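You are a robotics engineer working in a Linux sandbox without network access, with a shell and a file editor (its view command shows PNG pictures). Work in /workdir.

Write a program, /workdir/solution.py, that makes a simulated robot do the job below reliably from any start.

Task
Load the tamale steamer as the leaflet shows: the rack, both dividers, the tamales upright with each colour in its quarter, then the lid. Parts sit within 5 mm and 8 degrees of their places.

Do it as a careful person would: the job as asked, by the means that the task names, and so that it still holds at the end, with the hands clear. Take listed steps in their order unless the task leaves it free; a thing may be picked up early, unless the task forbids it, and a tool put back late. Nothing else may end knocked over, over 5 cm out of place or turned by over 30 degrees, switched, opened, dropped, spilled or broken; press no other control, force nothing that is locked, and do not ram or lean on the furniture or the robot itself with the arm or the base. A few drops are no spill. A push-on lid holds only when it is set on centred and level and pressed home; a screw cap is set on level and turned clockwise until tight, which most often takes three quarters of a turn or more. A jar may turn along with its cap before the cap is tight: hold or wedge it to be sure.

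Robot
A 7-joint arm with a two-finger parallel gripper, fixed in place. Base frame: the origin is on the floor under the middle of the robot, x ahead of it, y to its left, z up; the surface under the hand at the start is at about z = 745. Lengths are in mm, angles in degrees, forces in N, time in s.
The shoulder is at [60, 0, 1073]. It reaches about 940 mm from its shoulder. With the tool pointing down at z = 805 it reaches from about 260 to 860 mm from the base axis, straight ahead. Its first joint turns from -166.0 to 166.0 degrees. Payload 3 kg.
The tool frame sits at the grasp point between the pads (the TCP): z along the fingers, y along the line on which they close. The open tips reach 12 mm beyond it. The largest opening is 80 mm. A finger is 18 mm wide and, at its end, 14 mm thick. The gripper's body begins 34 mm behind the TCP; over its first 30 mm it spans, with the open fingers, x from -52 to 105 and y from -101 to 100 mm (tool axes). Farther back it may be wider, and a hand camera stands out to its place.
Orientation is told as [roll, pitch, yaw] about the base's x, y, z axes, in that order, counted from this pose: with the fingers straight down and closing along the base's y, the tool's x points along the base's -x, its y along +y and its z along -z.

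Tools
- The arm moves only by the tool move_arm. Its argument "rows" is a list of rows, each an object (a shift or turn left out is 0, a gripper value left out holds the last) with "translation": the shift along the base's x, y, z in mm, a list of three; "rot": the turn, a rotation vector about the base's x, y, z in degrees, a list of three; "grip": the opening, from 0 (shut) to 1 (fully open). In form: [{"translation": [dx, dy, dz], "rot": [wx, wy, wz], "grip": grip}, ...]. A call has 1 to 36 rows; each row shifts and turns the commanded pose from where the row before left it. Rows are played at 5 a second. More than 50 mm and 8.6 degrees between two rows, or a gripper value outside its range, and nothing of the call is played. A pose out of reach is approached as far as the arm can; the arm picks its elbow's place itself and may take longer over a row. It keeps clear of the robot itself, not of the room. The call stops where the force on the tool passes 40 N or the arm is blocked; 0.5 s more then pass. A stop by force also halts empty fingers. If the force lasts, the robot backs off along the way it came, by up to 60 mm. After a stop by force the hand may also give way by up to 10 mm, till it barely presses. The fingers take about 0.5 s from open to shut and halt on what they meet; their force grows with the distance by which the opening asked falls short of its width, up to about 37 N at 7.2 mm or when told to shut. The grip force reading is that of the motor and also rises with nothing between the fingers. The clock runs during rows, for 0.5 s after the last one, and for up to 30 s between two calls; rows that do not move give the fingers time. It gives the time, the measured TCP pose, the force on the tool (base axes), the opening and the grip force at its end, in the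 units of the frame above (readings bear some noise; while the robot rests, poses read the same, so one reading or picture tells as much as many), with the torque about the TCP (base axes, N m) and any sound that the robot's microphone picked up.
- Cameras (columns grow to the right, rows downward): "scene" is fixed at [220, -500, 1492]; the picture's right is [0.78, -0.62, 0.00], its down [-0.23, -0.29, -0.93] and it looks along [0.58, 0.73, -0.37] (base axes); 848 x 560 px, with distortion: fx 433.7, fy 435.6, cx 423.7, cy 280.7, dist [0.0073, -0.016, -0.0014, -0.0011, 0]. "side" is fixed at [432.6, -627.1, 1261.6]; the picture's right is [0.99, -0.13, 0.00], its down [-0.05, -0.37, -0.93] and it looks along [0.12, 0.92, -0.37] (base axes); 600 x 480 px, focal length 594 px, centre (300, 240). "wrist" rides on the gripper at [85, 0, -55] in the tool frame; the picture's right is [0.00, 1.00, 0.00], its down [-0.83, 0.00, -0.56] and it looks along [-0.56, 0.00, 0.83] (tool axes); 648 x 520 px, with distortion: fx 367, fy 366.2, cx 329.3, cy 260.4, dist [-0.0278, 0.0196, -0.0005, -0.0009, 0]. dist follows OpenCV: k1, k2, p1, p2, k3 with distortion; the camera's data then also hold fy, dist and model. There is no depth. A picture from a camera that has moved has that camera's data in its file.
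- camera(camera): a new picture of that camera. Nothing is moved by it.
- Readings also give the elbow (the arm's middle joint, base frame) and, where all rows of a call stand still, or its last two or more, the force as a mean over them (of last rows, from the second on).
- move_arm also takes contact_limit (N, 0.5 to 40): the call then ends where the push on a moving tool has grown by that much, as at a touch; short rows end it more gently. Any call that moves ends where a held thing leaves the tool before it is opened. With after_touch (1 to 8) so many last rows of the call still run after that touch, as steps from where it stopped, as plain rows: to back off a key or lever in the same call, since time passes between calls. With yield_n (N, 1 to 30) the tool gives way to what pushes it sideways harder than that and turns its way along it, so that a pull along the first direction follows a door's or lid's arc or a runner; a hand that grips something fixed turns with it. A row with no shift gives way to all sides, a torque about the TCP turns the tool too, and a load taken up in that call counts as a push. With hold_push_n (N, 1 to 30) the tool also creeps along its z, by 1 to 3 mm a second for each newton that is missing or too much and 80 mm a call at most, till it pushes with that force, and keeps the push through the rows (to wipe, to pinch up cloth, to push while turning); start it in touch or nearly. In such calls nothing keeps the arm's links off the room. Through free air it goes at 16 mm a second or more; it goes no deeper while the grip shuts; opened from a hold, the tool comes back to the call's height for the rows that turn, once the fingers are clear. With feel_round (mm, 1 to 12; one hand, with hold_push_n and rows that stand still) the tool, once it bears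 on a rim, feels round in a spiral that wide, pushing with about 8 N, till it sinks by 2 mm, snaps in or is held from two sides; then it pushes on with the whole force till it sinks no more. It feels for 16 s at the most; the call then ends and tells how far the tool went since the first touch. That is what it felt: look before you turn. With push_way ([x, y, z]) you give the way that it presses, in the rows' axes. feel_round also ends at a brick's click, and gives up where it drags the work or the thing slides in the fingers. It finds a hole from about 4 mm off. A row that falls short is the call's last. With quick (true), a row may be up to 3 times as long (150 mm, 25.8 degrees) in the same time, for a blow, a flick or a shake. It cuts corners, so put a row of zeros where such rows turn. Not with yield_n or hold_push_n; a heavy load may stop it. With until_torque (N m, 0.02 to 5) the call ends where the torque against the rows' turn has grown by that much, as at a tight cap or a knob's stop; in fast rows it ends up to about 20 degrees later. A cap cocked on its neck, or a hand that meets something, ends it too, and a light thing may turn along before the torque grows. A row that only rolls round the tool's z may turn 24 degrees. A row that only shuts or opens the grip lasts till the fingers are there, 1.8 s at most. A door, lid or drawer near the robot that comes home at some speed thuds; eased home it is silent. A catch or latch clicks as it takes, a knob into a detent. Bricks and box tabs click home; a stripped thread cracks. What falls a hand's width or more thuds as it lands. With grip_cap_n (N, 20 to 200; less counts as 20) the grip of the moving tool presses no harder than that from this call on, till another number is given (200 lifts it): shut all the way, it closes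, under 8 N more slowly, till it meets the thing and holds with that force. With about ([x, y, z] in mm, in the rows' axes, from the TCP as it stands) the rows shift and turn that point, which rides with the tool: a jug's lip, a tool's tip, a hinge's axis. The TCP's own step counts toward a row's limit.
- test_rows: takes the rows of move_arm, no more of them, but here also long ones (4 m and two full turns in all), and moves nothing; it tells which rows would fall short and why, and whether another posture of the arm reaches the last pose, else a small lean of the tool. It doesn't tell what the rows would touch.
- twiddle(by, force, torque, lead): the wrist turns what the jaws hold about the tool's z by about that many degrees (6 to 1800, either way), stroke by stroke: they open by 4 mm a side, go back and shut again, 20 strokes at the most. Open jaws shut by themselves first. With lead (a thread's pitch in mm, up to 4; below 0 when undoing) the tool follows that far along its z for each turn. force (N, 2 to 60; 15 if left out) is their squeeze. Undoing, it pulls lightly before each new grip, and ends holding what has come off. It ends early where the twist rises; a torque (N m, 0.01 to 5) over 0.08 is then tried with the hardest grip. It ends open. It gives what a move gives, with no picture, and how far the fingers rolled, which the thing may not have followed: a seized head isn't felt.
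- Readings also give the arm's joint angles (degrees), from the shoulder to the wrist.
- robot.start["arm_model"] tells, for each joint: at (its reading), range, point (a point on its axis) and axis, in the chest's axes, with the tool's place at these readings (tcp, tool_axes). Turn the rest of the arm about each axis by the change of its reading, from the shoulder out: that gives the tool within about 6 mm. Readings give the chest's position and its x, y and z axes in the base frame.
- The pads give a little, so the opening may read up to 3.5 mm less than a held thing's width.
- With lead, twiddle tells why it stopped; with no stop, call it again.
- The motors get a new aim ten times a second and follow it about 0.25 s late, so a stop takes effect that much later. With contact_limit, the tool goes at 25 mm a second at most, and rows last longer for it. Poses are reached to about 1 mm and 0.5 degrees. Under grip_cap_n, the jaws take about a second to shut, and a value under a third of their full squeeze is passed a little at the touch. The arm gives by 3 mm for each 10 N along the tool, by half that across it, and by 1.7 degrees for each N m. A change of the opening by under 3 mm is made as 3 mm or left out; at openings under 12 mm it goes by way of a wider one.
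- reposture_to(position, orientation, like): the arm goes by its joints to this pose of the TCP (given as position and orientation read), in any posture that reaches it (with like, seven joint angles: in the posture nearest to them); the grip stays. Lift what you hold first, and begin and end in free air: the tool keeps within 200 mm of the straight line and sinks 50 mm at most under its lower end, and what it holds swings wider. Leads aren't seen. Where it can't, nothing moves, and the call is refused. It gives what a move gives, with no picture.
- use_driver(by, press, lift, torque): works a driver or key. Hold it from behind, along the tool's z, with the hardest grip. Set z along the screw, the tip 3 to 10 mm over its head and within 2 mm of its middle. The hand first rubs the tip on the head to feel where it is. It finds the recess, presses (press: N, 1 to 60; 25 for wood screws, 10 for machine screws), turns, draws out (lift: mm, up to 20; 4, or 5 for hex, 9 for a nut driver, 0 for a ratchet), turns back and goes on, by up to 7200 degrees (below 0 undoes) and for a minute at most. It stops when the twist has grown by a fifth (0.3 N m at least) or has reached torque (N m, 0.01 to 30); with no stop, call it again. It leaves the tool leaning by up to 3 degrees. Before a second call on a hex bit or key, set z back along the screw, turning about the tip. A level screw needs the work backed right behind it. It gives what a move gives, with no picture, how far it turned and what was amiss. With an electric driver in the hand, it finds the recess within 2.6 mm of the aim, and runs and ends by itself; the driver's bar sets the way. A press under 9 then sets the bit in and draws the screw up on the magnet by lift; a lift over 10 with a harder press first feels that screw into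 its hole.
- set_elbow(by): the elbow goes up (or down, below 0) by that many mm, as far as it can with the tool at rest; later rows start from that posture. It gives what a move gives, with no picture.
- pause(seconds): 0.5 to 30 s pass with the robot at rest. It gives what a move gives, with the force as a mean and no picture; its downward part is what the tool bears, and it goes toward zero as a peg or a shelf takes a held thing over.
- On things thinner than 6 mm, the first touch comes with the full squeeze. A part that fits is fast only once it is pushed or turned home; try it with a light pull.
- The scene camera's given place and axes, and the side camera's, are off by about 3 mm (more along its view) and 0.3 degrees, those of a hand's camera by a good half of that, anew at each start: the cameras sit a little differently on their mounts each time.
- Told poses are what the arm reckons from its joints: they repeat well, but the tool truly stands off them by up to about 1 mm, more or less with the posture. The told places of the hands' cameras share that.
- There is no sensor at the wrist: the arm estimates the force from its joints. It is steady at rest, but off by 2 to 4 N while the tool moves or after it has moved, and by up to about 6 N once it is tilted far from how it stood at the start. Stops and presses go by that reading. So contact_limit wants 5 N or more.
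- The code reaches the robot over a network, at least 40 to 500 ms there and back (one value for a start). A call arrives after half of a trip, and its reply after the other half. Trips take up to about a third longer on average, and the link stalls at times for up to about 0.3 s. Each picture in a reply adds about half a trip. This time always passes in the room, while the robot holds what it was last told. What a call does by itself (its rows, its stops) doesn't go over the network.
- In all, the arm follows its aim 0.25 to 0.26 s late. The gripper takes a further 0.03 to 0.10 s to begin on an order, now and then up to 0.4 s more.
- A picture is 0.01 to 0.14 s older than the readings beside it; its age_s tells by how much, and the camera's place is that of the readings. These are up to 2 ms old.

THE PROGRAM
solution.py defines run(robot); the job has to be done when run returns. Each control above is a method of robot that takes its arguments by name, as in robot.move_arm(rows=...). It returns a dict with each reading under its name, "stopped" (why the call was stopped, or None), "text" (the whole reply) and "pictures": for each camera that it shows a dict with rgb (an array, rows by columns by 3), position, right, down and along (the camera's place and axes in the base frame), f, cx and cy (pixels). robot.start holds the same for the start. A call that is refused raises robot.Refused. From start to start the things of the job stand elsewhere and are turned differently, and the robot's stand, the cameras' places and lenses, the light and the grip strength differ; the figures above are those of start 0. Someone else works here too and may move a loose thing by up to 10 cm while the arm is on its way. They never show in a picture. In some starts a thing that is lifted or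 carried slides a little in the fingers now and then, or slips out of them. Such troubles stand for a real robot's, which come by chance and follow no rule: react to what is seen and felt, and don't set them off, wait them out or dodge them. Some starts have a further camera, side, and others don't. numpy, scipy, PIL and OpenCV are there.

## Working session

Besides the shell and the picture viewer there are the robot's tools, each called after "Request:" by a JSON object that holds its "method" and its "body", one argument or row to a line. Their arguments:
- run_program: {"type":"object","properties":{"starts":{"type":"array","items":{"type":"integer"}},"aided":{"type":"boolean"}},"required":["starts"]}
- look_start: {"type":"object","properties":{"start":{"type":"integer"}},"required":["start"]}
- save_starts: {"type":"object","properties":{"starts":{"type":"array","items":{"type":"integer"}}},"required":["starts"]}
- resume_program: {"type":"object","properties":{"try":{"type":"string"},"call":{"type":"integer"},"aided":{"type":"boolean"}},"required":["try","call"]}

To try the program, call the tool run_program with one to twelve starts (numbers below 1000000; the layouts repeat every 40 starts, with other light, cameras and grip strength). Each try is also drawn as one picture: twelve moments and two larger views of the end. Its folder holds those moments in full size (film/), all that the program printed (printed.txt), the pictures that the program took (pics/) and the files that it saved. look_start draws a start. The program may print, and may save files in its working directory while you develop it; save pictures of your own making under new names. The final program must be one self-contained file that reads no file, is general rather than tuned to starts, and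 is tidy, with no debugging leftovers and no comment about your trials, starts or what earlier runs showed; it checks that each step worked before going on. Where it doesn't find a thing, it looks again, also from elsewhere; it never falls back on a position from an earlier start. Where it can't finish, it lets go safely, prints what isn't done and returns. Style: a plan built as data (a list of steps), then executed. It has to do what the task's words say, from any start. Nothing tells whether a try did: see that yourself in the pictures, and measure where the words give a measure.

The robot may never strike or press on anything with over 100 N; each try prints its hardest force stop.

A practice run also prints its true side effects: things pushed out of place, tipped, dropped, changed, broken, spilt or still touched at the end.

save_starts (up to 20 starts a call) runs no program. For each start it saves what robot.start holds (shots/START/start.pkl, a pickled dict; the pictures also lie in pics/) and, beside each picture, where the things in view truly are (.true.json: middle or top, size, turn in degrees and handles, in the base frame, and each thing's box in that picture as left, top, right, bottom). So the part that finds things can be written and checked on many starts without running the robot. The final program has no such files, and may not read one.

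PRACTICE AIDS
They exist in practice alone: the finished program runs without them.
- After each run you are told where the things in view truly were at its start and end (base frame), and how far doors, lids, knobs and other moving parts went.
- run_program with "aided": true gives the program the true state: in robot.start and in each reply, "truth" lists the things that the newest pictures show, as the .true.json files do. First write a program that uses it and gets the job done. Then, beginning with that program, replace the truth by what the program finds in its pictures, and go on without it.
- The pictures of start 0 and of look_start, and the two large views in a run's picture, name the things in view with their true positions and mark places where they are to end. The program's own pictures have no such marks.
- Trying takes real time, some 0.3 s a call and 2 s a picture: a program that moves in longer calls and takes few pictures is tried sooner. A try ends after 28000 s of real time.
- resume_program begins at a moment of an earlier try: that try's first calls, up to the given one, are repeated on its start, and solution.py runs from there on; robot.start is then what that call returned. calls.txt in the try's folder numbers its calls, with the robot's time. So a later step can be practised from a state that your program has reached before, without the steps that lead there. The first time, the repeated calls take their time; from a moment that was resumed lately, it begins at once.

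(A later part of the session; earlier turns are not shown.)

```bash
cd /workdir; cat dev/src/05_header.py dev/src/10_geometry.py dev/src/20_vision.py dev/src/30_parts.py
```

```text
"""Loads the tamale steamer as its leaflet shows: rack, dividers, tamales, lid.

The parts are found by matching their shapes to the hand camera's pictures. Each part is looked at
just before it is gripped, measured in the fingers above the pot, lowered by touch and inspected in
its place. A tamale that lies, or stands too far off, is first stood up on a free spot. After a
setback the hand is emptied and the step starts again with a fresh look. The plan is at the end.
"""
import contextlib
import itertools
from dataclasses import dataclass

import cv2
import numpy as np
from scipy.ndimage import median_filter
from scipy.optimize import least_squares
from scipy.spatial import cKDTree
from scipy.spatial.transform import Rotation

# ---------------------------------------------------------------- geometry
# Lengths are in mm, angles in degrees. A part's own frame lies in the middle of its foot, z up.

UP = np.array([0.0, 0.0, 1.0])


def unit(vector):
    return vector / (np.linalg.norm(vector, axis=-1, keepdims=True) + 1e-12)


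def square_to(axis, vector):
    """The direction of a vector's part across an axis."""
    return unit(vector - (vector @ axis) * axis)


def turn(vector):
    """Rotation matrix of a rotation vector."""
    return Rotation.from_rotvec(vector, degrees=True).as_matrix()


def turn_of(matrix):
    """Rotation vector of a rotation matrix."""
    return Rotation.from_matrix(matrix).as_rotvec(degrees=True)


def about_z(angle):
    return turn([0.0, 0.0, angle])


def direction(angle):
    return about_z(angle)[:, 0]


def heading(vector):
    return np.degrees(np.arctan2(vector[1], vector[0]))


def wrap(angle, period=360.0):
    return (angle + period / 2) % period - period / 2


def apart(a, b):
    """Level distance between points."""
    return np.linalg.norm((np.asarray(a) - b)[..., :2], axis=-1)


def swing(a, b):
    """The shortest rotation that takes the direction a to b."""
    axis = np.cross(a, b)
    return turn(unit(axis) * np.degrees(np.arctan2(np.linalg.norm(axis), a @ b)))


class Pose:
    """A place p and axes R; `a @ b` chains two poses and `a(points)` maps points."""

    def __init__(self, p=(0, 0, 0), R=np.eye(3)):
        self.p, self.R = np.array(p, float), np.array(R, float)

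    def __matmul__(self, other):
        return Pose(self(other.p), self.R @ other.R)

    def __call__(self, points):
        return np.asarray(points, float) @ self.R.T + self.p

    @property
    def inverse(self):
        return Pose(-self.p @ self.R, self.R.T)

    @property
    def axis(self):
        return self.R[:, 2]

    @property
    def yaw(self):
        return heading(swing(self.axis, UP) @ self.R[:, 0])

    @property
    def tilt(self):
        return np.degrees(np.arccos(np.clip(self.axis[2], -1, 1)))

    def shifted(self, shift):
        return Pose(self.p + shift, self.R)

    def nudged(self, change):
        """Shifted by the first three numbers and turned by the last three, in the outer axes."""
        return Pose(self.p + change[:3], turn(change[3:]) @ self.R)

    def change_to(self, other):
        return np.r_[other.p - self.p, turn_of(other.R @ self.R.T)]

    def resembles(self, other, distance, angle):
        change = self.change_to(other)
        return np.linalg.norm(change[:3]) < distance and np.linalg.norm(change[3:]) < angle


# ---------------------------------------------------------------- pictures

# Regions in the plane of log(red / green) and log(blue / green).
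HUES = {
    "green": ((-0.02, -0.58), (-0.02, -2.5), (-2.5, -2.5), (-2.5, -0.2), (-0.3, -0.2)),
    "red": ((0.46, -0.02), (0.56, 0.11), (0.72, 0.14), (2.5, 0.3), (2.5, -1.2), (0.66, -0.7), (0.45, -0.35)),
    "pink": ((0.28, 0.06), (0.47, 0.02), (0.56, 0.12), (0.72, 0.15), (2.5, 0.4), (2.5, 1.5), (0.22, 1.5)),
    "yellow": ((0.02, -0.58), (0.27, -0.68), (0.58, -0.95), (1.0, -2.9), (0.02, -2.9)),
    "husk": ((-0.16, -0.17), (0.03, -0.07), (0.46, -0.52), (0.36, -0.7), (0.0, -0.53)),
    "blue": ((-0.55, 0.1), (-0.12, 0.1), (-0.12, 0.5), (-0.55, 0.5)),
    "grey": ((-0.12, -0.14), (0.14, -0.14), (0.14, 0.16), (-0.12, 0.16)),
}
BOARD_HUE = (-0.23, 0.23)


def blurred(image, sigma):
    return cv2.GaussianBlur(image, (0, 0), sigma) if sigma else image


class View:
    """A picture, its camera, and the feature maps that shapes are matched against."""

    def __init__(self, picture, hidden=(), mount=Pose(), cast=(0, 0)):
        self.rgb = np.asarray(picture["rgb"], np.float32)
        left, _, right = np.linalg.svd(np.array([picture[k] for k in ("right", "down", "along")], float).T)
        self.told = Pose(picture["position"], left @ right)
        self.camera = self.told @ mount
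        self.focal = np.array([picture["f"], picture.get("fy", picture["f"])], float)
        self.centre = np.array([picture["cx"], picture["cy"]], float)
        self.lens = np.array(picture.get("dist", np.zeros(5)), float)
        self.cast, self.maps = cast, {}
        self.open = np.ones(self.rgb.shape[:2], np.float32)
        for corners in hidden:
            cv2.fillConvexPoly(self.open, cv2.convexHull(self.project(corners).astype(np.int32)), 0)
        self.open = cv2.erode(self.open, np.ones((7, 7)), borderValue=0)

    def project(self, points, camera=None):
        camera = camera or self.camera
        local = (points - camera.p) @ camera.R
        depth = np.maximum(local[..., 2], 1.0)
        x, y = (np.clip(local[..., i] / depth, -2, 2) for i in (0, 1))
        k1, k2, p1, p2, _ = self.lens
        r2 = np.minimum(x * x + y * y, 1.6)
        gain = 1 + r2 * (k1 + r2 * k2) + 2 * (p1 * y + p2 * x)
        return np.stack([x * gain + p2 * r2, y * gain + p1 * r2], -1) * self.focal + self.centre

    def on_level(self, pixels, height):
        """Where the rays through the pixels meet a level plane."""
        flat = ((np.reshape(pixels, (-1, 1, 2)) - self.centre) / self.focal).astype(float)
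        flat = cv2.undistortPoints(flat, np.eye(3), self.lens)[:, 0]
        rays = np.c_[flat, np.ones(len(flat))] @ self.camera.R.T
        return self.camera.p + rays * (height - self.camera.p[2]) / np.minimum(rays[:, 2:], -1e-3)

    def map(self, name, blur=0):
        """A feature map; its last channel tells where the picture is free of the fingers."""
        if (name, blur) not in self.maps:
            if blur:
                layers = blurred(self.map(name)[..., :-1], blur) * (np.hypot(1, blur) if name == "edges" else 1)
            else:
                layers = self._hue(name) if name in HUES else getattr(self, "_" + name)()
            self.maps[name, blur] = (np.dstack([layers, self.open]) * self.open[..., None]).astype(np.float32)
        return self.maps[name, blur]

    def sample(self, name, blur, pixels):
        pixels = pixels.astype(np.float32)
        return cv2.remap(self.map(name, blur), pixels[..., 0], pixels[..., 1], cv2.INTER_LINEAR)

    def _edges(self):
        """Crests of the colour gradient, each as a vector at twice the gradient's angle."""
        image = blurred(np.log(self.rgb + 20), 0.7)
        gx, gy = (cv2.Sobel(image, cv2.CV_32F, dx, 1 - dx, scale=1 / 8) for dx in (1, 0))
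        doubled = np.dstack([(gx * gx - gy * gy).sum(2), (2 * gx * gy).sum(2)])
        strength = np.linalg.norm(doubled, axis=2) ** 0.5
        around = blurred(strength, 2.2)
        crest = 2.0 * np.maximum(strength - around, 0) / (around + 0.03)
        return unit(doubled) * np.minimum(crest, 1.5)[..., None]

    def _light(self):
        return np.log(blurred(self.rgb, 0.6) + 20).mean(2)

    def _dark(self):
        grey = blurred(self.rgb.mean(2), 0.7)
        return np.clip(3.0 - 4.0 * grey / np.median(grey), 0, 1)

    def _hue(self, name):
        region = np.zeros((600, 600), np.float32)
        cv2.fillPoly(region, [np.round(300 + 100 * np.array(HUES[name])).astype(np.int32)], 1)
        return cv2.remap(blurred(region, 2.5), (300 + 100 * self.hues()).astype(np.float32), None, cv2.INTER_LINEAR)

    def hues(self):
        levels = np.log(blurred(self.rgb, 0.6) + 4)
        return levels[..., ::2] - levels[..., 1:2] - self.cast

    def blobs(self, name, smallest, largest):
        """The middles of the patches of a hue."""
        _, _, stats, middles = cv2.connectedComponentsWithStats((self.map(name)[..., 0] > 0.5).astype(np.uint8))
        return middles[(stats[:, 4] >= smallest) & (stats[:, 4] <= largest)]


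# ---------------------------------------------------------------- matching shapes to pictures
# A shape is a function of the eye's place in the part's frame. It lists what should be seen from
# there: Lines (edge points with their directions) and Patches (points on a feature map).

@dataclass
class Lines:
    points: np.ndarray
    along: np.ndarray
    weight: float = 1.0


@dataclass
class Patch:
    name: str
    points: np.ndarray
    weight: float = 1.0


def circle(radius, height, count, middle=0.0, span=360.0):
    angles = np.radians(middle + span * ((np.arange(count) + 0.5) / count - 0.5))
    return np.c_[radius * np.cos(angles), radius * np.sin(angles), np.full(count, float(height))]


def arc(*arguments, **keywords):
    points = circle(*arguments, **keywords)
    return Lines(points, unit(np.cross(UP, points)))


def polyline(corners, step):
    corners = np.array(corners, float)
    points, along = [], []
    for a, b in zip(corners, corners[1:]):
        count = max(1, round(np.linalg.norm(b - a) / step))
        points += [a + (b - a) * (i + 0.5) / count for i in range(count)]
        along += [unit(b - a)] * count
    return Lines(np.array(points), np.array(along))


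def flanks(profile, eye, step):
    """The two outlines of a turned body, given as (height, radius) pairs."""
    lines = []
    for side in (1, -1):
        corners = []
        for height, radius in profile:
            away = np.degrees(np.arccos(min(0.95, radius / (np.hypot(*eye[:2]) + 1e-6))))
            corners.append(radius * direction(heading(eye) + side * away) + height * UP)
        lines.append(polyline(corners, step))
    return lines


def responses(view, features, places, axes, blur):
    """For each feature and pose: how well each of its points agrees (0 to 1), and if it is in sight."""
    lines = [f for f in features if isinstance(f, Lines)]
    if lines:
        lines = [Lines(np.concatenate([f.points for f in lines]), np.concatenate([f.along for f in lines]))]
    for feature in lines + [f for f in features if isinstance(f, Patch)]:
        points = feature.points @ axes.transpose(0, 2, 1) + places[:, None]
        pixels = view.project(points)
        if isinstance(feature, Lines):
            dx, dy = np.moveaxis(unit(view.project(points + feature.along @ axes.transpose(0, 2, 1)) - pixels), 2, 0)
            value = view.sample("edges", blur, pixels)
            yield feature, np.maximum(value[..., 0] * (dy * dy - dx * dx) - value[..., 1] * 2 * dx * dy, 0), value[..., 2]
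        else:
            value = view.sample(feature.name, blur, pixels)
            yield feature, value[..., 0], value[..., 1]


def evidence(shape, views, guess, places, axes, blur):
    """How strongly the pictures speak for each of many poses near a guess."""
    total = np.zeros(len(places))
    for view in views:
        for feature, agrees, seen in responses(view, shape(guess.inverse(view.camera.p)), places, axes, blur):
            total += feature.weight * (agrees - 0.2 * seen * (feature.weight > 0)).sum(1)
    return total


def agreement(shape, views, pose, kind=None, share=0.4):
    """The mean agreement of a shape's lines (or patches of one kind), less if under `share` is in sight."""
    found = expected = count = 0.0
    for view in views:
        features = [f for f in shape(pose.inverse(view.camera.p)) if getattr(f, "name", None) == kind and f.weight > 0]
        for _, agrees, seen in responses(view, features, pose.p[None], pose.R[None], 0.7):
            found, expected, count = found + agrees.sum(), expected + seen.sum(), count + seen.size
    return found / max(expected, share * count / len(views), 1.0)


def fit(shape, views, guess, spread, blurs=(4, 2, 0.7), frame=np.eye(3)):
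    """Refines a pose, coarse to fine. spread: how far it may be off, as shifts and turns in `frame`."""
    random = np.random.default_rng(0)
    spread = np.array(spread, float)
    best, scatter = np.zeros(6), np.eye(6)

    def changes(trials):
        return (trials[:, :3] * spread[:3]) @ frame.T, (trials[:, 3:] * spread[3:]) @ frame.T

    for blur in blurs:
        current = guess.nudged(np.concatenate(changes(best[None]), 1)[0])
        for _ in range(6):
            trials = best + random.standard_normal((160, 6)) @ np.linalg.cholesky(scatter).T
            trials[0] = best
            shifts, turns = changes(trials)
            score = evidence(shape, views, current, guess.p + shifts, turn(turns) @ guess.R, blur)
            elite = trials[np.argsort(0.25 * (trials ** 2) @ (spread > 0) - score)[:16]]
            scatter = 0.25 * scatter + 0.75 * (elite - best).T @ (elite - best) / len(elite) + 1e-6 * np.eye(6)
            best = elite[:8].mean(0)
        scatter = scatter * 4 + 0.003 * np.eye(6)
    return guess.nudged(np.concatenate(changes(best[None]), 1)[0])


def search(shape, views, guess, reach, step, yaws=(0,), blur=4, keep=1, spacing=30):
    """The best level poses on a grid round a guess; reach is along the guess's own x and y."""
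    x, y = np.meshgrid(*(np.arange(-r, r + 1e-6, step) for r in reach))
    places = guess(np.c_[x.ravel(), y.ravel(), np.zeros(x.size)])
    scores = np.zeros((len(yaws), len(places)))
    for row, yaw in zip(scores, yaws):
        turned = Pose(guess.p, about_z(yaw) @ guess.R)
        for start in range(0, len(places), 4000):
            row[start:start + 4000] = evidence(shape, views, turned, places[start:start + 4000], turned.R[None], blur)
    found = []
    for _ in range(keep):
        i, j = np.unravel_index(scores.argmax(), scores.shape)
        found.append(Pose(places[j], about_z(yaws[i]) @ guess.R))
        scores[:, apart(places, places[j]) < spacing] = -np.inf
    return found


# ---------------------------------------------------------------- the parts

BOARD_HALF, BOARD_THICK = (430.0, 150.0), 9.0
TABLE_TOP = 745.0
BOARD_TOP = TABLE_TOP + BOARD_THICK
POT_INSIDE, POT_OUTSIDE, POT_HEIGHT, POT_FLOOR = 89.0, 93.2, 135.0, 4.0
RACK_RADIUS, RACK_DECK, RACK_HEIGHT = 84.5, 24.5, 72.0
DIVIDER_HALF, DIVIDER_HEIGHT = 83.0, 90.0
TAMALE_HEIGHT, TAMALE_RADIUS = 100.0, 19.0
COLOURS = ("green", "red", "pink", "yellow")
TAMALE_PROFILE = ((0, 16.4), (8, 18.1), (22, 19.0), (62, 19.0), (78, 17.8), (98, 14.4))
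LID_RADIUS, LID_HEIGHT, KNOB_RADIUS = 94.9, 47.0, 16.0
LEAFLET_HALF, LEAFLET_DEPTH, LEAFLET_HEIGHT = 210.0, 153.0, 265.0
DECK = POT_FLOOR + RACK_DECK
HOLES = np.concatenate([circle(radius, RACK_DECK, count, 45 + 180 / count)
                        for radius, count in ((28.55, 12), (43.7, 20), (58.87, 28), (73.95, 36))])


def lattice(xs, ys, zs):
    return np.array(list(itertools.product(xs, ys, zs)), float)


def board_shape(eye):
    a, b = BOARD_HALF
    inside = lattice(np.linspace(15 - a, a - 15, 24), np.linspace(15 - b, b - 15, 8), [0])
    around = polyline([(-a - 20, -b - 20, 0), (a + 20, -b - 20, 0), (a + 20, b + 20, 0),
                       (-a - 20, b + 20, 0), (-a - 20, -b - 20, 0)], 35).points
    return [Patch("blue", inside), Patch("blue", around, -1)]


def board_outline(eye):
    a, b = BOARD_HALF
    return board_shape(eye) + [polyline([(-a, -b, 0), (a, -b, 0), (a, b, 0), (-a, b, 0), (-a, -b, 0)], 15)]


def rim_shape(eye):
    return [arc(POT_OUTSIDE, POT_HEIGHT + 0.5, 72), arc(POT_INSIDE, POT_HEIGHT, 72)]


def pot_shape(eye):
    """The handles lie on the pot's y axis."""
    features = rim_shape(eye)
    for side, tube in itertools.product((1, -1), (3.8, -3.8)):
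        features += [polyline([(x, side * (121 + tube), 112) for x in (-18, 18)], 5)]
        features += [polyline([(s * (29.5 + tube), side * 98, 112), (s * (27 + tube), side * 112, 112)], 3)
                     for s in (1, -1)]
    return features


def rack_shape(eye):
    return [arc(RACK_RADIUS, RACK_DECK, 72), Patch("grey", circle(78, RACK_DECK, 24)),
            Patch("grey", circle(45, RACK_DECK, 12)), Patch("grey", circle(95, RACK_DECK, 24), -0.5)]


def divider_shape(eye):
    """The plate lies in its x-z plane."""
    a, top, face = DIVIDER_HALF, DIVIDER_HEIGHT, np.sign(eye[1])
    edges = [((10, y, top), (a, y, top)) for y in (1, -1)] + [((a, face, 5), (a, face, top))]
    if abs(eye[1]) > 15:
        edges += [((near, face, 0), (far, face, 0)) for near, far in ((14, 40), (64, a))]
    return [polyline(np.multiply(ends, (side, 1, 1)), 5.5) for ends in edges for side in (1, -1)]


def lid_shape(eye):
    return [arc(LID_RADIUS, 7, 60), arc(83.8, 7.5, 60), arc(KNOB_RADIUS, LID_HEIGHT - 4, 20),
            Patch("dark", circle(9, LID_HEIGHT, 10))]


def leaflet_shape(eye):
    """The page leans back from its lower edge, which is the x axis."""
    a, back = LEAFLET_HALF, np.array([0, LEAFLET_DEPTH, LEAFLET_HEIGHT])
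    left, right = np.array([-a, 0, 0]), np.array([a, 0, 0])
    page = np.array([x * right + t * back for x in np.linspace(-0.95, 0.95, 10) for t in (0.04, 0.3, 0.6, 0.9)])
    return [polyline([left + back, left, right, right + back, left + back], 12), Patch("grey", page),
            Patch("grey", lattice(np.linspace(-a, a, 20), [-14], [0]), -1)]


def tamale_shape(colour):
    def shape(eye):
        facing, aside = heading(eye), np.hypot(*eye[:2])
        husk = np.concatenate([circle(np.interp(height, *zip(*TAMALE_PROFILE)), height, 4, facing, 90)
                               for height in (88, 76, 34, 14)])
        if aside < 0.2 * eye[2]:
            features = [arc(19, 62, 24), Patch("husk", husk[:8], 0.5)]
        else:
            features = flanks(TAMALE_PROFILE, eye, 6) + [arc(16.4, 0, 8, facing, 140)]
            features += [arc(18.5, height, 10, facing, 130) for height in (45.6, 54)]
            features += [Patch(colour, circle(18.5, 49.8, 10, facing, 120)), Patch("husk", husk, 0.5), Patch(colour, husk, -1)]
        if eye[2] > TAMALE_HEIGHT + 0.15 * aside:
            return features + cap_shape(colour)(eye)
        return features + [arc(14.4, 98, 8, facing, 140)]
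    return shape


def cap_shape(colour):
    def shape(eye):
        facing = heading(eye)
        return [arc(12, TAMALE_HEIGHT - 2.5, 12, facing, 180), arc(12, TAMALE_HEIGHT, 12, facing + 180, 180),
                Patch(colour, circle(9, TAMALE_HEIGHT, 12)), Patch(colour, circle(16, TAMALE_HEIGHT - 2, 12), -1)]
    return shape
```

```bash
cd /workdir; cat dev/src/35_find.py dev/src/40_hand.py
```

```text
# ---------------------------------------------------------------- finding the parts

def dark_spots(view, near, radius):
    """Pixels of the small round dark spots that could have this radius at that place."""
    sigma = max(1.0, 0.7 * radius * view.focal[0] / np.linalg.norm(near - view.camera.p))
    grey = blurred(np.log(view.rgb.mean(2) + 20), sigma)
    xx, yy, xy = (cv2.Sobel(grey, cv2.CV_32F, a, b, scale=sigma ** 2 / 4) for a, b in ((2, 0), (0, 2), (1, 1)))
    depth = blurred((xx + yy) / 2 - np.hypot((xx - yy) / 2, xy), 0.4 * sigma)
    y, x = np.nonzero((depth == cv2.dilate(depth, np.ones((5, 5)))) & (depth > 0.012) & (view.open > 0))

    def offset(before, after):
        return 0.5 * (before - after) / (before + after - 2 * depth[y, x] - 1e-9)

    return np.c_[x + offset(depth[y, x - 1], depth[y, x + 1]), y + offset(depth[y - 1, x], depth[y + 1, x])]


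def hole_pairs(view, rack, spots, tolerance):
    """The rack's holes that have a spot within `tolerance` mm, and these spots."""
    scale = view.focal[0] / np.linalg.norm(rack(HOLES) - view.camera.p, axis=1)
    distance, index = cKDTree(np.r_[spots, [[-1e4, -1e4]]]).query(view.project(rack(HOLES)))
    near = distance < tolerance * scale
    return HOLES[near], spots[index[near]]


def fit_rack(view, guess, reach=6.0):
    """The rack's pose from its holes, or None."""
    spots = dark_spots(view, guess(RACK_DECK * UP), 2.3)
    if len(spots) < 25:
        return None
    steps = np.arange(-reach, reach + 0.1, 2.0)
    shifts, tree, starts = lattice(steps, steps, [0]), cKDTree(spots), []
    pixel = view.focal[0] / np.linalg.norm(guess.p - view.camera.p)
    for yaw in np.arange(-45, 45, 1.5):
        turned = guess @ Pose(R=about_z(yaw))
        distance = tree.query(view.project(turned(HOLES) + shifts[:, None]))[0]
        score = np.exp(-(distance / (2.5 * pixel)) ** 2).sum(1)
        starts.append((score.max(), turned.shifted(shifts[score.argmax()])))
    best, most = None, 35
    for _, rack in sorted(starts, key=lambda start: -start[0])[:6]:
        for tolerance in (4, 3, 2, 1.2):
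            holes, pixels = hole_pairs(view, rack, spots, tolerance)
            if len(holes) > 10:
                rack = rack.nudged(least_squares(
                    lambda x: (view.project(rack.nudged(x)(holes)) - pixels).ravel(),
                    np.zeros(6), loss="soft_l1", f_scale=0.5, max_nfev=12).x)
        count = len(hole_pairs(view, rack, spots, 0.8)[0])
        if count > most:
            best, most = rack, count
    return best


def calibrate(views, racks):
    """How the hand camera sits on its mount, from views of the resting rack and its pose in each.

    Returns the camera's correction, and the largest disagreement left between the views in mm."""
    corners = circle(60, RACK_DECK, 4)
    seen = [view.camera.inverse @ rack for view, rack in zip(views, racks)]

    def misfits(x):
        mount, common = Pose().nudged(x[:6]), racks[0].nudged(x[6:])(corners)
        return np.array([(view.told @ mount @ rack)(corners) - common for view, rack in zip(views, seen)])

    x = least_squares(lambda x: np.r_[misfits(x).ravel() / 0.6, x[:3] / 1.8, x[3:6] / 0.18], np.zeros(12)).x
    return Pose().nudged(x[:6]), np.abs(misfits(x)).max()


def find_board(views):
    """The board's pose, with its y axis pointing away from the robot, or None."""
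    board = search(board_shape, views, Pose((400, 0, BOARD_TOP)), (400, 640), 40, np.arange(0, 180, 10))[0]
    board = fit(board_shape, views, board, (30, 30, 0, 0, 0, 6), blurs=(4, 2))
    board = fit(board_outline, views, board, (8, 8, 0, 0, 0, 2))
    if agreement(board_shape, views, board, "blue") < 0.25:
        return None
    return board if board.R[:, 1] @ board.p > 0 else board @ Pose(R=about_z(180))


def colour_cast(view):
    """How far the hues of a picture are off, judged by the board."""
    board = (view.map("blue")[..., 0] > 0.5) & (view.rgb.max(2) < 245)
    return np.clip(np.median(view.hues()[board], axis=0) - BOARD_HUE, -0.1, 0.1) if board.sum() > 2000 else (0, 0)


def ground(board, point):
    """Height of the board or of the table under a point."""
    return BOARD_TOP if np.all(np.abs(board.inverse(point)[:2]) < BOARD_HALF) else TABLE_TOP


def grounded(view, board, pose, anchor, lift=0.0):
    """The pose slid along the line of sight to an anchor point, onto the board, the table, or each near their border."""
    ray = anchor - view.camera.p
    levels = {ground(board, anchor + shift) for shift in circle(14, 0, 8)}
    return [pose.shifted(ray * (level + lift - pose.p[2]) / ray[2]) for level in levels]


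def ranked(shape, views, poses, blur=0.7):
    """The poses, with those first that the pictures speak for most."""
    return sorted(poses, key=lambda pose: -evidence(shape, views, pose, pose.p[None], pose.R[None], blur)[0])


def best_fit(shape, views, guesses, spread, least, **keywords):
    """The best of the refined guesses, or None if even that agrees too little with the pictures."""
    best = ranked(shape, views, [fit(shape, views, guess, spread, **keywords) for guess in guesses])[0]
    return best if max(agreement(shape, [view], best) for view in views) > least else None


def find_pot(views, near, reach):
    """The pot's pose, turned as nearly like `near` as its two handles allow, or None."""
    guesses = [fit(rim_shape, views, guess, (4, 4, 0, 0, 0, 0), blurs=(2,))
               for guess in search(rim_shape, views, near, reach, 6, keep=2)]
    guesses = [search(pot_shape, views, guess, (0, 0), 1, np.arange(-90, 90, 1.5), blur=2)[0] for guess in guesses]
    return best_fit(pot_shape, views, guesses, (2.5, 2.5, 0, 0, 0, 1.5), 0.4, blurs=(2, 0.7))


def centred_on_rim(view, pot):
    """The pot's pose, shifted till its rim looks the same all the way round."""
    rings = pot([circle(radius, POT_HEIGHT, 120) for radius in np.arange(86, 96.1, 0.5)])

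    def crispness(shift):
        light, seen = np.moveaxis(view.sample("light", 0, view.project(rings + shift)), 2, 0)
        return ((np.diff(light, axis=0) @ (seen.min(0) > 0.99)) ** 2).sum()

    shift = np.zeros(3)
    for step in (1, 0.5, 0.25, 0.12):
        shift = max(shift + step * lattice((0, 1, -1), (0, 1, -1), [0]), key=crispness)
    return pot.shifted(shift)


def squared_up(view, pot):
    """The pot's pose, turned till each handle is its own mirror image in a picture from above."""
    half = lattice(np.arange(16, 38), np.r_[-126:-100, 101:127], [112])

    def lopsided(pose):
        left, right = (view.sample("edges", 1, view.project(pose(half * (side, 1, 1)))[None])[0] for side in (1, -1))
        seen = left[:, 2] * right[:, 2]
        return seen @ np.abs(np.hypot(*left.T[:2]) - np.hypot(*right.T[:2])) / (seen.sum() + 1e-6)

    return min((pot @ Pose(R=about_z(angle)) for angle in sorted(np.arange(-3, 3, 0.1), key=abs)), key=lopsided)


def find_rack(views, near, reach):
    """The rack's pose, or None."""
    for guess in search(rack_shape, views, near.shifted(-3 * UP), reach, 8, keep=4, spacing=60):
        view = max(views, key=lambda view: agreement(rack_shape, [view], guess, "grey") - 1e-3 * apart(view.camera.p, guess.p))
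        rack = fit_rack(view, fit(rack_shape, [view], guess, (5, 5, 3, 0, 0, 0)))
        if rack:
            return rack
    return None


def lid_shows(views, pose):
    """Whether both the lid's edges and its dark knob are seen at this pose."""
    return all(max(agreement(lid_shape, [view], pose, kind) for view in views) > least
               for kind, least in ((None, 0.55), ("dark", 0.5)))


def find_lid(views, near, reach):
    guesses = search(lid_shape, views, near, reach, 8, keep=3, spacing=60)
    lid = best_fit(lid_shape, views, guesses, (4, 4, 3, 1.5, 1.5, 0), 0)
    return lid if lid and lid_shows(views, lid) else None


def perches(shape, view, near):
    """The likeliest poses of a round part that rests on other things near a place, raised or tilted."""
    tilts = [np.zeros(3)] + [size * direction(way) for size in (20, 40) for way in range(0, 360, 45)]
    guesses = [search(shape, [view], Pose((*near.p[:2], BOARD_TOP + height), turn(tilt)), (110, 110), 10)[0]
               for height in np.linspace(0, POT_HEIGHT, 7) for tilt in tilts]
    return ranked(shape, [view], [fit(shape, [view], guess, (6, 6, 12, 8, 8, 0)) for guess in ranked(shape, [view], guesses, 4)[:8]])


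def find_leaflet(views, board):
    near = board @ Pose((0, 230, -BOARD_THICK))
    guess = search(leaflet_shape, views, near, (240, 100), 16, np.arange(-24, 25, 6))
    return best_fit(leaflet_shape, views, guess, (12, 12, 0, 0, 0, 4), 0.3)


def find_divider(views, near, reach, yaws=(-3, 0, 3), leans=(0,)):
    """The pose of a divider that stands on its lower edge, or None."""
    guesses = [guess for lean in leans for guess in search(
        divider_shape, views, near @ Pose(R=turn([lean, 0, 0])), reach, 3, yaws, blur=2, keep=2, spacing=6)]
    spread = (2, 2, 0, 2 * any(leans), 0, 1.2)
    return best_fit(divider_shape, views, ranked(divider_shape, views, guesses, 2)[:4], spread, 0.35, blurs=(2, 0.7), frame=near.R)


def divider_overhang(view, pose):
    """How far a divider seen edge on reaches past its expected end at +x, or 0 if that end is unclear.

    Its lower edge shows as a thin bar that differs from both its sides and stops short."""
    along, across = np.arange(-75, 55) / 3, np.arange(-18, 19) / 3
    pixels = view.project(pose(lattice(DIVIDER_HALF + along, across, [0]))).reshape(len(along), -1, 2).astype(np.float32)
    strip = cv2.remap(np.log(blurred(view.rgb, 0.6) + 20), pixels, None, cv2.INTER_LINEAR, borderMode=cv2.BORDER_REPLICATE)
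    strip = cv2.blur(median_filter(strip - 0.7 * strip.mean(2, keepdims=True), (21, 1, 1)), (3, 3))
    left, right = (strip - np.roll(strip, aside, 1) for aside in (7, -7))
    bar = np.sqrt(np.maximum((left * right).sum(2), 0))
    stop = np.min([np.roll(bar, back, 0) for back in (3, 11, 19, 27)], axis=0) - np.roll(bar, -3, 0)
    step = np.linalg.norm(np.roll(strip, 2, 0) - np.roll(strip, -2, 0), axis=2)
    score, along = np.sqrt(np.maximum(stop, 0) * step)[33:-6, 10:-10].max(1), along[33:-6]
    end = along[score.argmax()]
    return end + 0.5 if score.max() > max(0.075, 1.4 * score[abs(along - end) > 2].max()) else 0.0


def lying(middle, yaw):
    """A tamale on its side, its cap towards yaw."""
    return Pose(middle - TAMALE_HEIGHT / 2 * direction(yaw), swing(UP, direction(yaw)))


def middle_of(tamale):
    return tamale(TAMALE_HEIGHT / 2 * UP)


def tamale_quality(view, colour, pose):
    """About 1 where a tamale shows well at this pose, and under 0.4 where none is."""
    shape = tamale_shape(colour)
    return min(1.5 * agreement(shape, [view], pose), *(agreement(shape, [view], pose, k) for k in (colour, "husk")))


def find_caps(view, colour, pot):
    """The poses of the tamales of one colour that stand in the pot."""
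    shape, found = cap_shape(colour), []
    for blob in view.blobs(colour, 60, 15000):
        guess = Pose(view.on_level(blob, pot.p[2] + DECK + TAMALE_HEIGHT)[0] - TAMALE_HEIGHT * UP)
        if apart(guess.p, pot.p) < POT_INSIDE - 8 and agreement(shape, [view], guess, colour) > 0.5:
            pose = best_fit(shape, [view], [guess], (2, 2, 0, 0, 0, 0), 0.35, blurs=(2, 0.7))
            if pose and agreement(shape, [view], pose, colour) > 0.7:
                found.append(pose)
    return found


def find_tamales(view, colour, board, pot):
    """The poses of the tamales of one colour that stand or lie on the board or the table."""
    shape, standing, fallen, blobs = tamale_shape(colour), [], [], []
    for blob in view.blobs(colour, 14, 15000):
        local = board.inverse(view.on_level(blob, board.p[2] + 50)[0])
        in_pot = apart(view.on_level(blob, pot.p[2] + POT_HEIGHT)[0], pot.p) < POT_INSIDE
        if abs(local[0]) < 560 and -330 < local[1] < 420 and not in_pot:
            blobs.append(blob)
    for blob in blobs:
        height = ground(board, view.on_level(blob, board.p[2] + TAMALE_HEIGHT)[0])
        guess = Pose(view.on_level(blob, height + TAMALE_HEIGHT - 1)[0] - (TAMALE_HEIGHT - 1) * UP)
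        if agreement(cap_shape(colour), [view], guess, colour) > 0.6 and tamale_quality(view, colour, guess) > 0.2:
            pose = fit(shape, [view], guess, (2, 2, 0, 0, 0, 0), blurs=(2, 0.7))
            if tamale_quality(view, colour, pose) > 0.4 and agreement(cap_shape(colour), [view], pose) > 0.3:
                standing.append(pose)
    for blob in blobs:
        middle = view.on_level(blob, ground(board, view.on_level(blob, board.p[2] + 25)[0]) + TAMALE_RADIUS)[0]
        scale = view.focal[0] / np.linalg.norm(middle - view.camera.p)
        if any(apart(view.project(pose(np.arange(0, 101, 10)[:, None] * UP)), blob).min() < 24 * scale for pose in standing):
            continue
        guesses = []
        for yaw in range(0, 360, 15):
            facing = unit(np.cross(direction(yaw), np.cross(view.camera.p - middle, direction(yaw))))
            guesses.append(lying(view.on_level(blob, middle[2] + 14 * facing[2])[0] - 14 * facing, yaw))
        guess = ranked(shape, [view], guesses, 2)[0]
        if tamale_quality(view, colour, guess) > 0.25:
            ends = [guess, lying(middle_of(guess), heading(-guess.axis))]
            pose = best_fit(shape, [view], ends, (4, 4, 0, 0, 0, 4), 0.3, blurs=(2, 0.7))
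            if pose and tamale_quality(view, colour, pose) > 0.65:
                fallen.append(pose)
    for pose in sorted(fallen, key=lambda pose: -tamale_quality(view, colour, pose)):
        if all(np.linalg.norm(middle_of(pose) - middle_of(other)) > 30 for other in standing):
            standing.append(pose)
    return standing


# ---------------------------------------------------------------- the hand and the room it needs

DOWN = np.diag([-1.0, 1.0, -1.0])  # tool axes with the fingers straight down
FULL_OPENING = 80.0
SHORTEST_REACH, LONGEST_REACH = 200.0, 712.0  # from the shoulder to the wrist's middle
TWIST_RANGE = (-108.0, 198.0)


def box_skin(low, high, step):
    """Points on the faces of a box."""
    points = lattice(*(np.linspace(a, b, int(np.ceil(abs(b - a) / step)) + 1) for a, b in zip(low, high)))
    return points[np.any(np.isclose(points, low) | np.isclose(points, high), axis=1)]


PALM = np.concatenate([box_skin((-20, -101, -34), (20, 101, -44), 12), box_skin((-29, -101, -70), (29, 101, -100), 30),
                       box_skin((-53, -18, -44), (-30, 18, -81), 18), box_skin((75, -22, -48), (97, 22, -60), 12),
                       box_skin((30, -22, -68), (110, 22, -82), 20)])


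def finger_skin(gap):
    """Points on the two fingers: a straight pad, then a shank that flares outward."""
    points = [(x, side * (gap / 2 + y), z) for side in (1, -1) for x in (-9, -3, 3, 9)
              for y, z in ((0, 12), (7, 12), (14.5, 12), (0, 0), (14.5, 3), (14.5, -6), (20, -14), (26, -22), (26, -34))]
    return np.array(points, float)


def finger_outlines(gap):
    """Corner sets whose hulls cover the fingers in the hand camera's picture."""
    pad = lattice((-9.5, 9.5), (gap / 2 - 1, gap / 2 + 15), (-8, 12))
    shank = np.r_[pad[pad[:, 2] < 0], lattice((-11, 11), (gap / 2 + 6, gap / 2 + 27), (-21, -34))]
    return [corners * (1, side, 1) for corners in (pad, shank) for side in (1, -1)]


def tool_pose(place, yaw, lean=(0, 0, 0)):
    return Pose(place, turn(lean) @ about_z(yaw) @ DOWN)


def yaw_and_lean(tool):
    lean = swing(-UP, tool.axis)
    return heading((lean.T @ tool.R @ DOWN)[:, 0]), turn_of(lean)


@dataclass
class Solid:
    """An obstacle: a box between two corners, or a turned body with a (height, radius) profile."""
    pose: Pose
    low: tuple = None
    high: tuple = None
    profile: tuple = None
    hollow: bool = False  # the room outside the profile is solid, as round the inside of a pot

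    def distance(self, points):
        local = (points - self.pose.p) @ self.pose.R
        if self.profile is None:
            beyond = np.maximum(self.low - local, local - self.high)
        else:
            heights, radii = zip(*self.profile)
            across = np.hypot(local[:, 0], local[:, 1]) - np.interp(local[:, 2], heights, radii)
            beyond = np.c_[-across if self.hollow else across,
                           np.maximum(heights[0] - local[:, 2], local[:, 2] - heights[-1])]
        return np.linalg.norm(np.maximum(beyond, 0), axis=1) + np.minimum(beyond.max(1), 0)


def drum(pose, radius, height, hollow=False):
    return Solid(pose, profile=((0, radius), (height, radius)), hollow=hollow)


@dataclass
class Posture:
    wrist: np.ndarray  # the wrist's middle
    inward: np.ndarray  # from the tool's axis to the wrist's middle
    stretch: float  # from the shoulder to the wrist's middle
    bend: float  # of the hand, down from the forearm's line
    roll: float  # of the forearm, to either side
    twist: float  # of the last joint, from where the hand camera faces the robot


class Links:
    """A rough model of the arm, with the elbow up."""

    def __init__(self, shoulder):
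        self.shoulder = np.array(shoulder, float)
        self.dead_ends = []

    def forearm(self, wrist, offset=0.0):
        """The direction from the wrist to the elbow; the forearm's own axis is 12 degrees steeper."""
        home = self.shoulder - wrist
        length = np.linalg.norm(home)
        rise = np.arccos(np.clip((393 ** 2 + length ** 2 - 327 ** 2) / (2 * 393 * length), -1, 1)) + np.radians(offset)
        return np.cos(rise) * home / length + np.sin(rise) * square_to(home / length, UP)

    def posture(self, tool):
        back = tool(-207 * UP)
        inward = straight = square_to(tool.axis, self.shoulder - back)
        for _ in range(2):
            forearm = self.forearm(back + 88 * inward, 12)
            bend = forearm @ straight
            inward = square_to(tool.axis, forearm + max(0.0, 0.3 - bend) * straight)
        wrist = back + 88 * inward
        return Posture(wrist, inward, np.linalg.norm(wrist - self.shoulder), np.degrees(np.arcsin(bend)),
                       np.degrees(np.arccos(min(inward @ straight, 1))), wrap(heading(inward @ tool.R) - 45) + 45)

    def azimuth(self, tool):
        return heading(tool(-207 * UP) - self.shoulder)

    def strain(self, tool):
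        """A cost that grows near the arm's limits and where it has stuck, and is infinite beyond the limits."""
        arm = self.posture(tool)
        margin, inner = min(arm.twist - TWIST_RANGE[0], TWIST_RANGE[1] - arm.twist), apart(arm.wrist, self.shoulder)
        if not SHORTEST_REACH - 5 < arm.stretch < LONGEST_REACH + 0.5 or margin < 0 or inner < 140 or arm.bend < -22:
            return np.inf
        stuck = sum(tool.resembles(pose, 120, 35) for pose in self.dead_ends)
        return (max(0, arm.stretch - 680, 235 - arm.stretch) / 4 + max(0, arm.stretch - 708) + max(0, 230 - inner) / 8
                + max(0, 35 + arm.roll / 2 - margin) / 8 + max(0, 10 - arm.bend) * (1 + arm.roll / 15) / 4 + 25 * stuck)

    def in_reach(self, tool):
        """The pose, shifted to or from the shoulder as far as it takes to be in reach."""
        for _ in range(3):
            arm = self.posture(tool)
            excess = arm.stretch - np.clip(arm.stretch, SHORTEST_REACH, LONGEST_REACH)
            if not excess:
                break
            tool = tool.shifted(excess * unit((self.shoulder - arm.wrist) * (1, 1, 0)))
        return tool

    def balls(self, tool):
        """Middles and radii of balls that cover the wrist and the forearm."""
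        arm = self.posture(tool)
        wrist, sideways, forearm = arm.wrist, np.cross(tool.axis, arm.inward), self.forearm(arm.wrist)
        middles = [tool(-125 * UP), tool(-170 * UP), tool(-230 * UP), wrist]
        middles += [wrist + side * 70 * sideways + along * forearm for side in (1, -1) for along in (0, 70)]
        middles += [wrist + along * forearm for along in (90, 170, 250)]
        return np.array(middles), np.array([50, 50, 55, 58] + [52] * 4 + [62] * 3, float)

    def clearances(self, tool, gap, solids, load=np.zeros((0, 3))):
        """The least distance to each solid from the arm, the hand and the points of its load."""
        middles, radii = self.balls(tool)
        points = np.r_[middles, tool(np.r_[PALM, finger_skin(gap), load])]
        radii = np.pad(radii, (0, len(points) - len(radii)))
        return np.array([(solid.distance(points) - radii).min() for solid in solids])

    def way(self, start, goal, stride, swing_per_row=8.0):
        """Poses one row apart on a straight line, easing in and out, with the wrist inside its range."""
        (yaw0, lean0), (yaw1, lean1) = yaw_and_lean(start), yaw_and_lean(goal)
        rough = self.posture(goal).twist - self.posture(start).twist + wrap(self.azimuth(goal) - self.azimuth(start))
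        change = rough + wrap(yaw1 - yaw0 - rough)
        rows = max(np.linalg.norm(goal.p - start.p) / stride, (abs(change) + np.linalg.norm(lean1 - lean0)) / swing_per_row)
        if rows < 0.001:
            return []
        count = int(np.ceil(1.5 * rows)) + 1
        shares = [t * t * (3 - 2 * t) for t in np.arange(1, count + 1) / count]
        return [self.in_reach(tool_pose(start.p + t * (goal.p - start.p), yaw0 + t * change, lean0 + t * (lean1 - lean0)))
                for t in shares]
```

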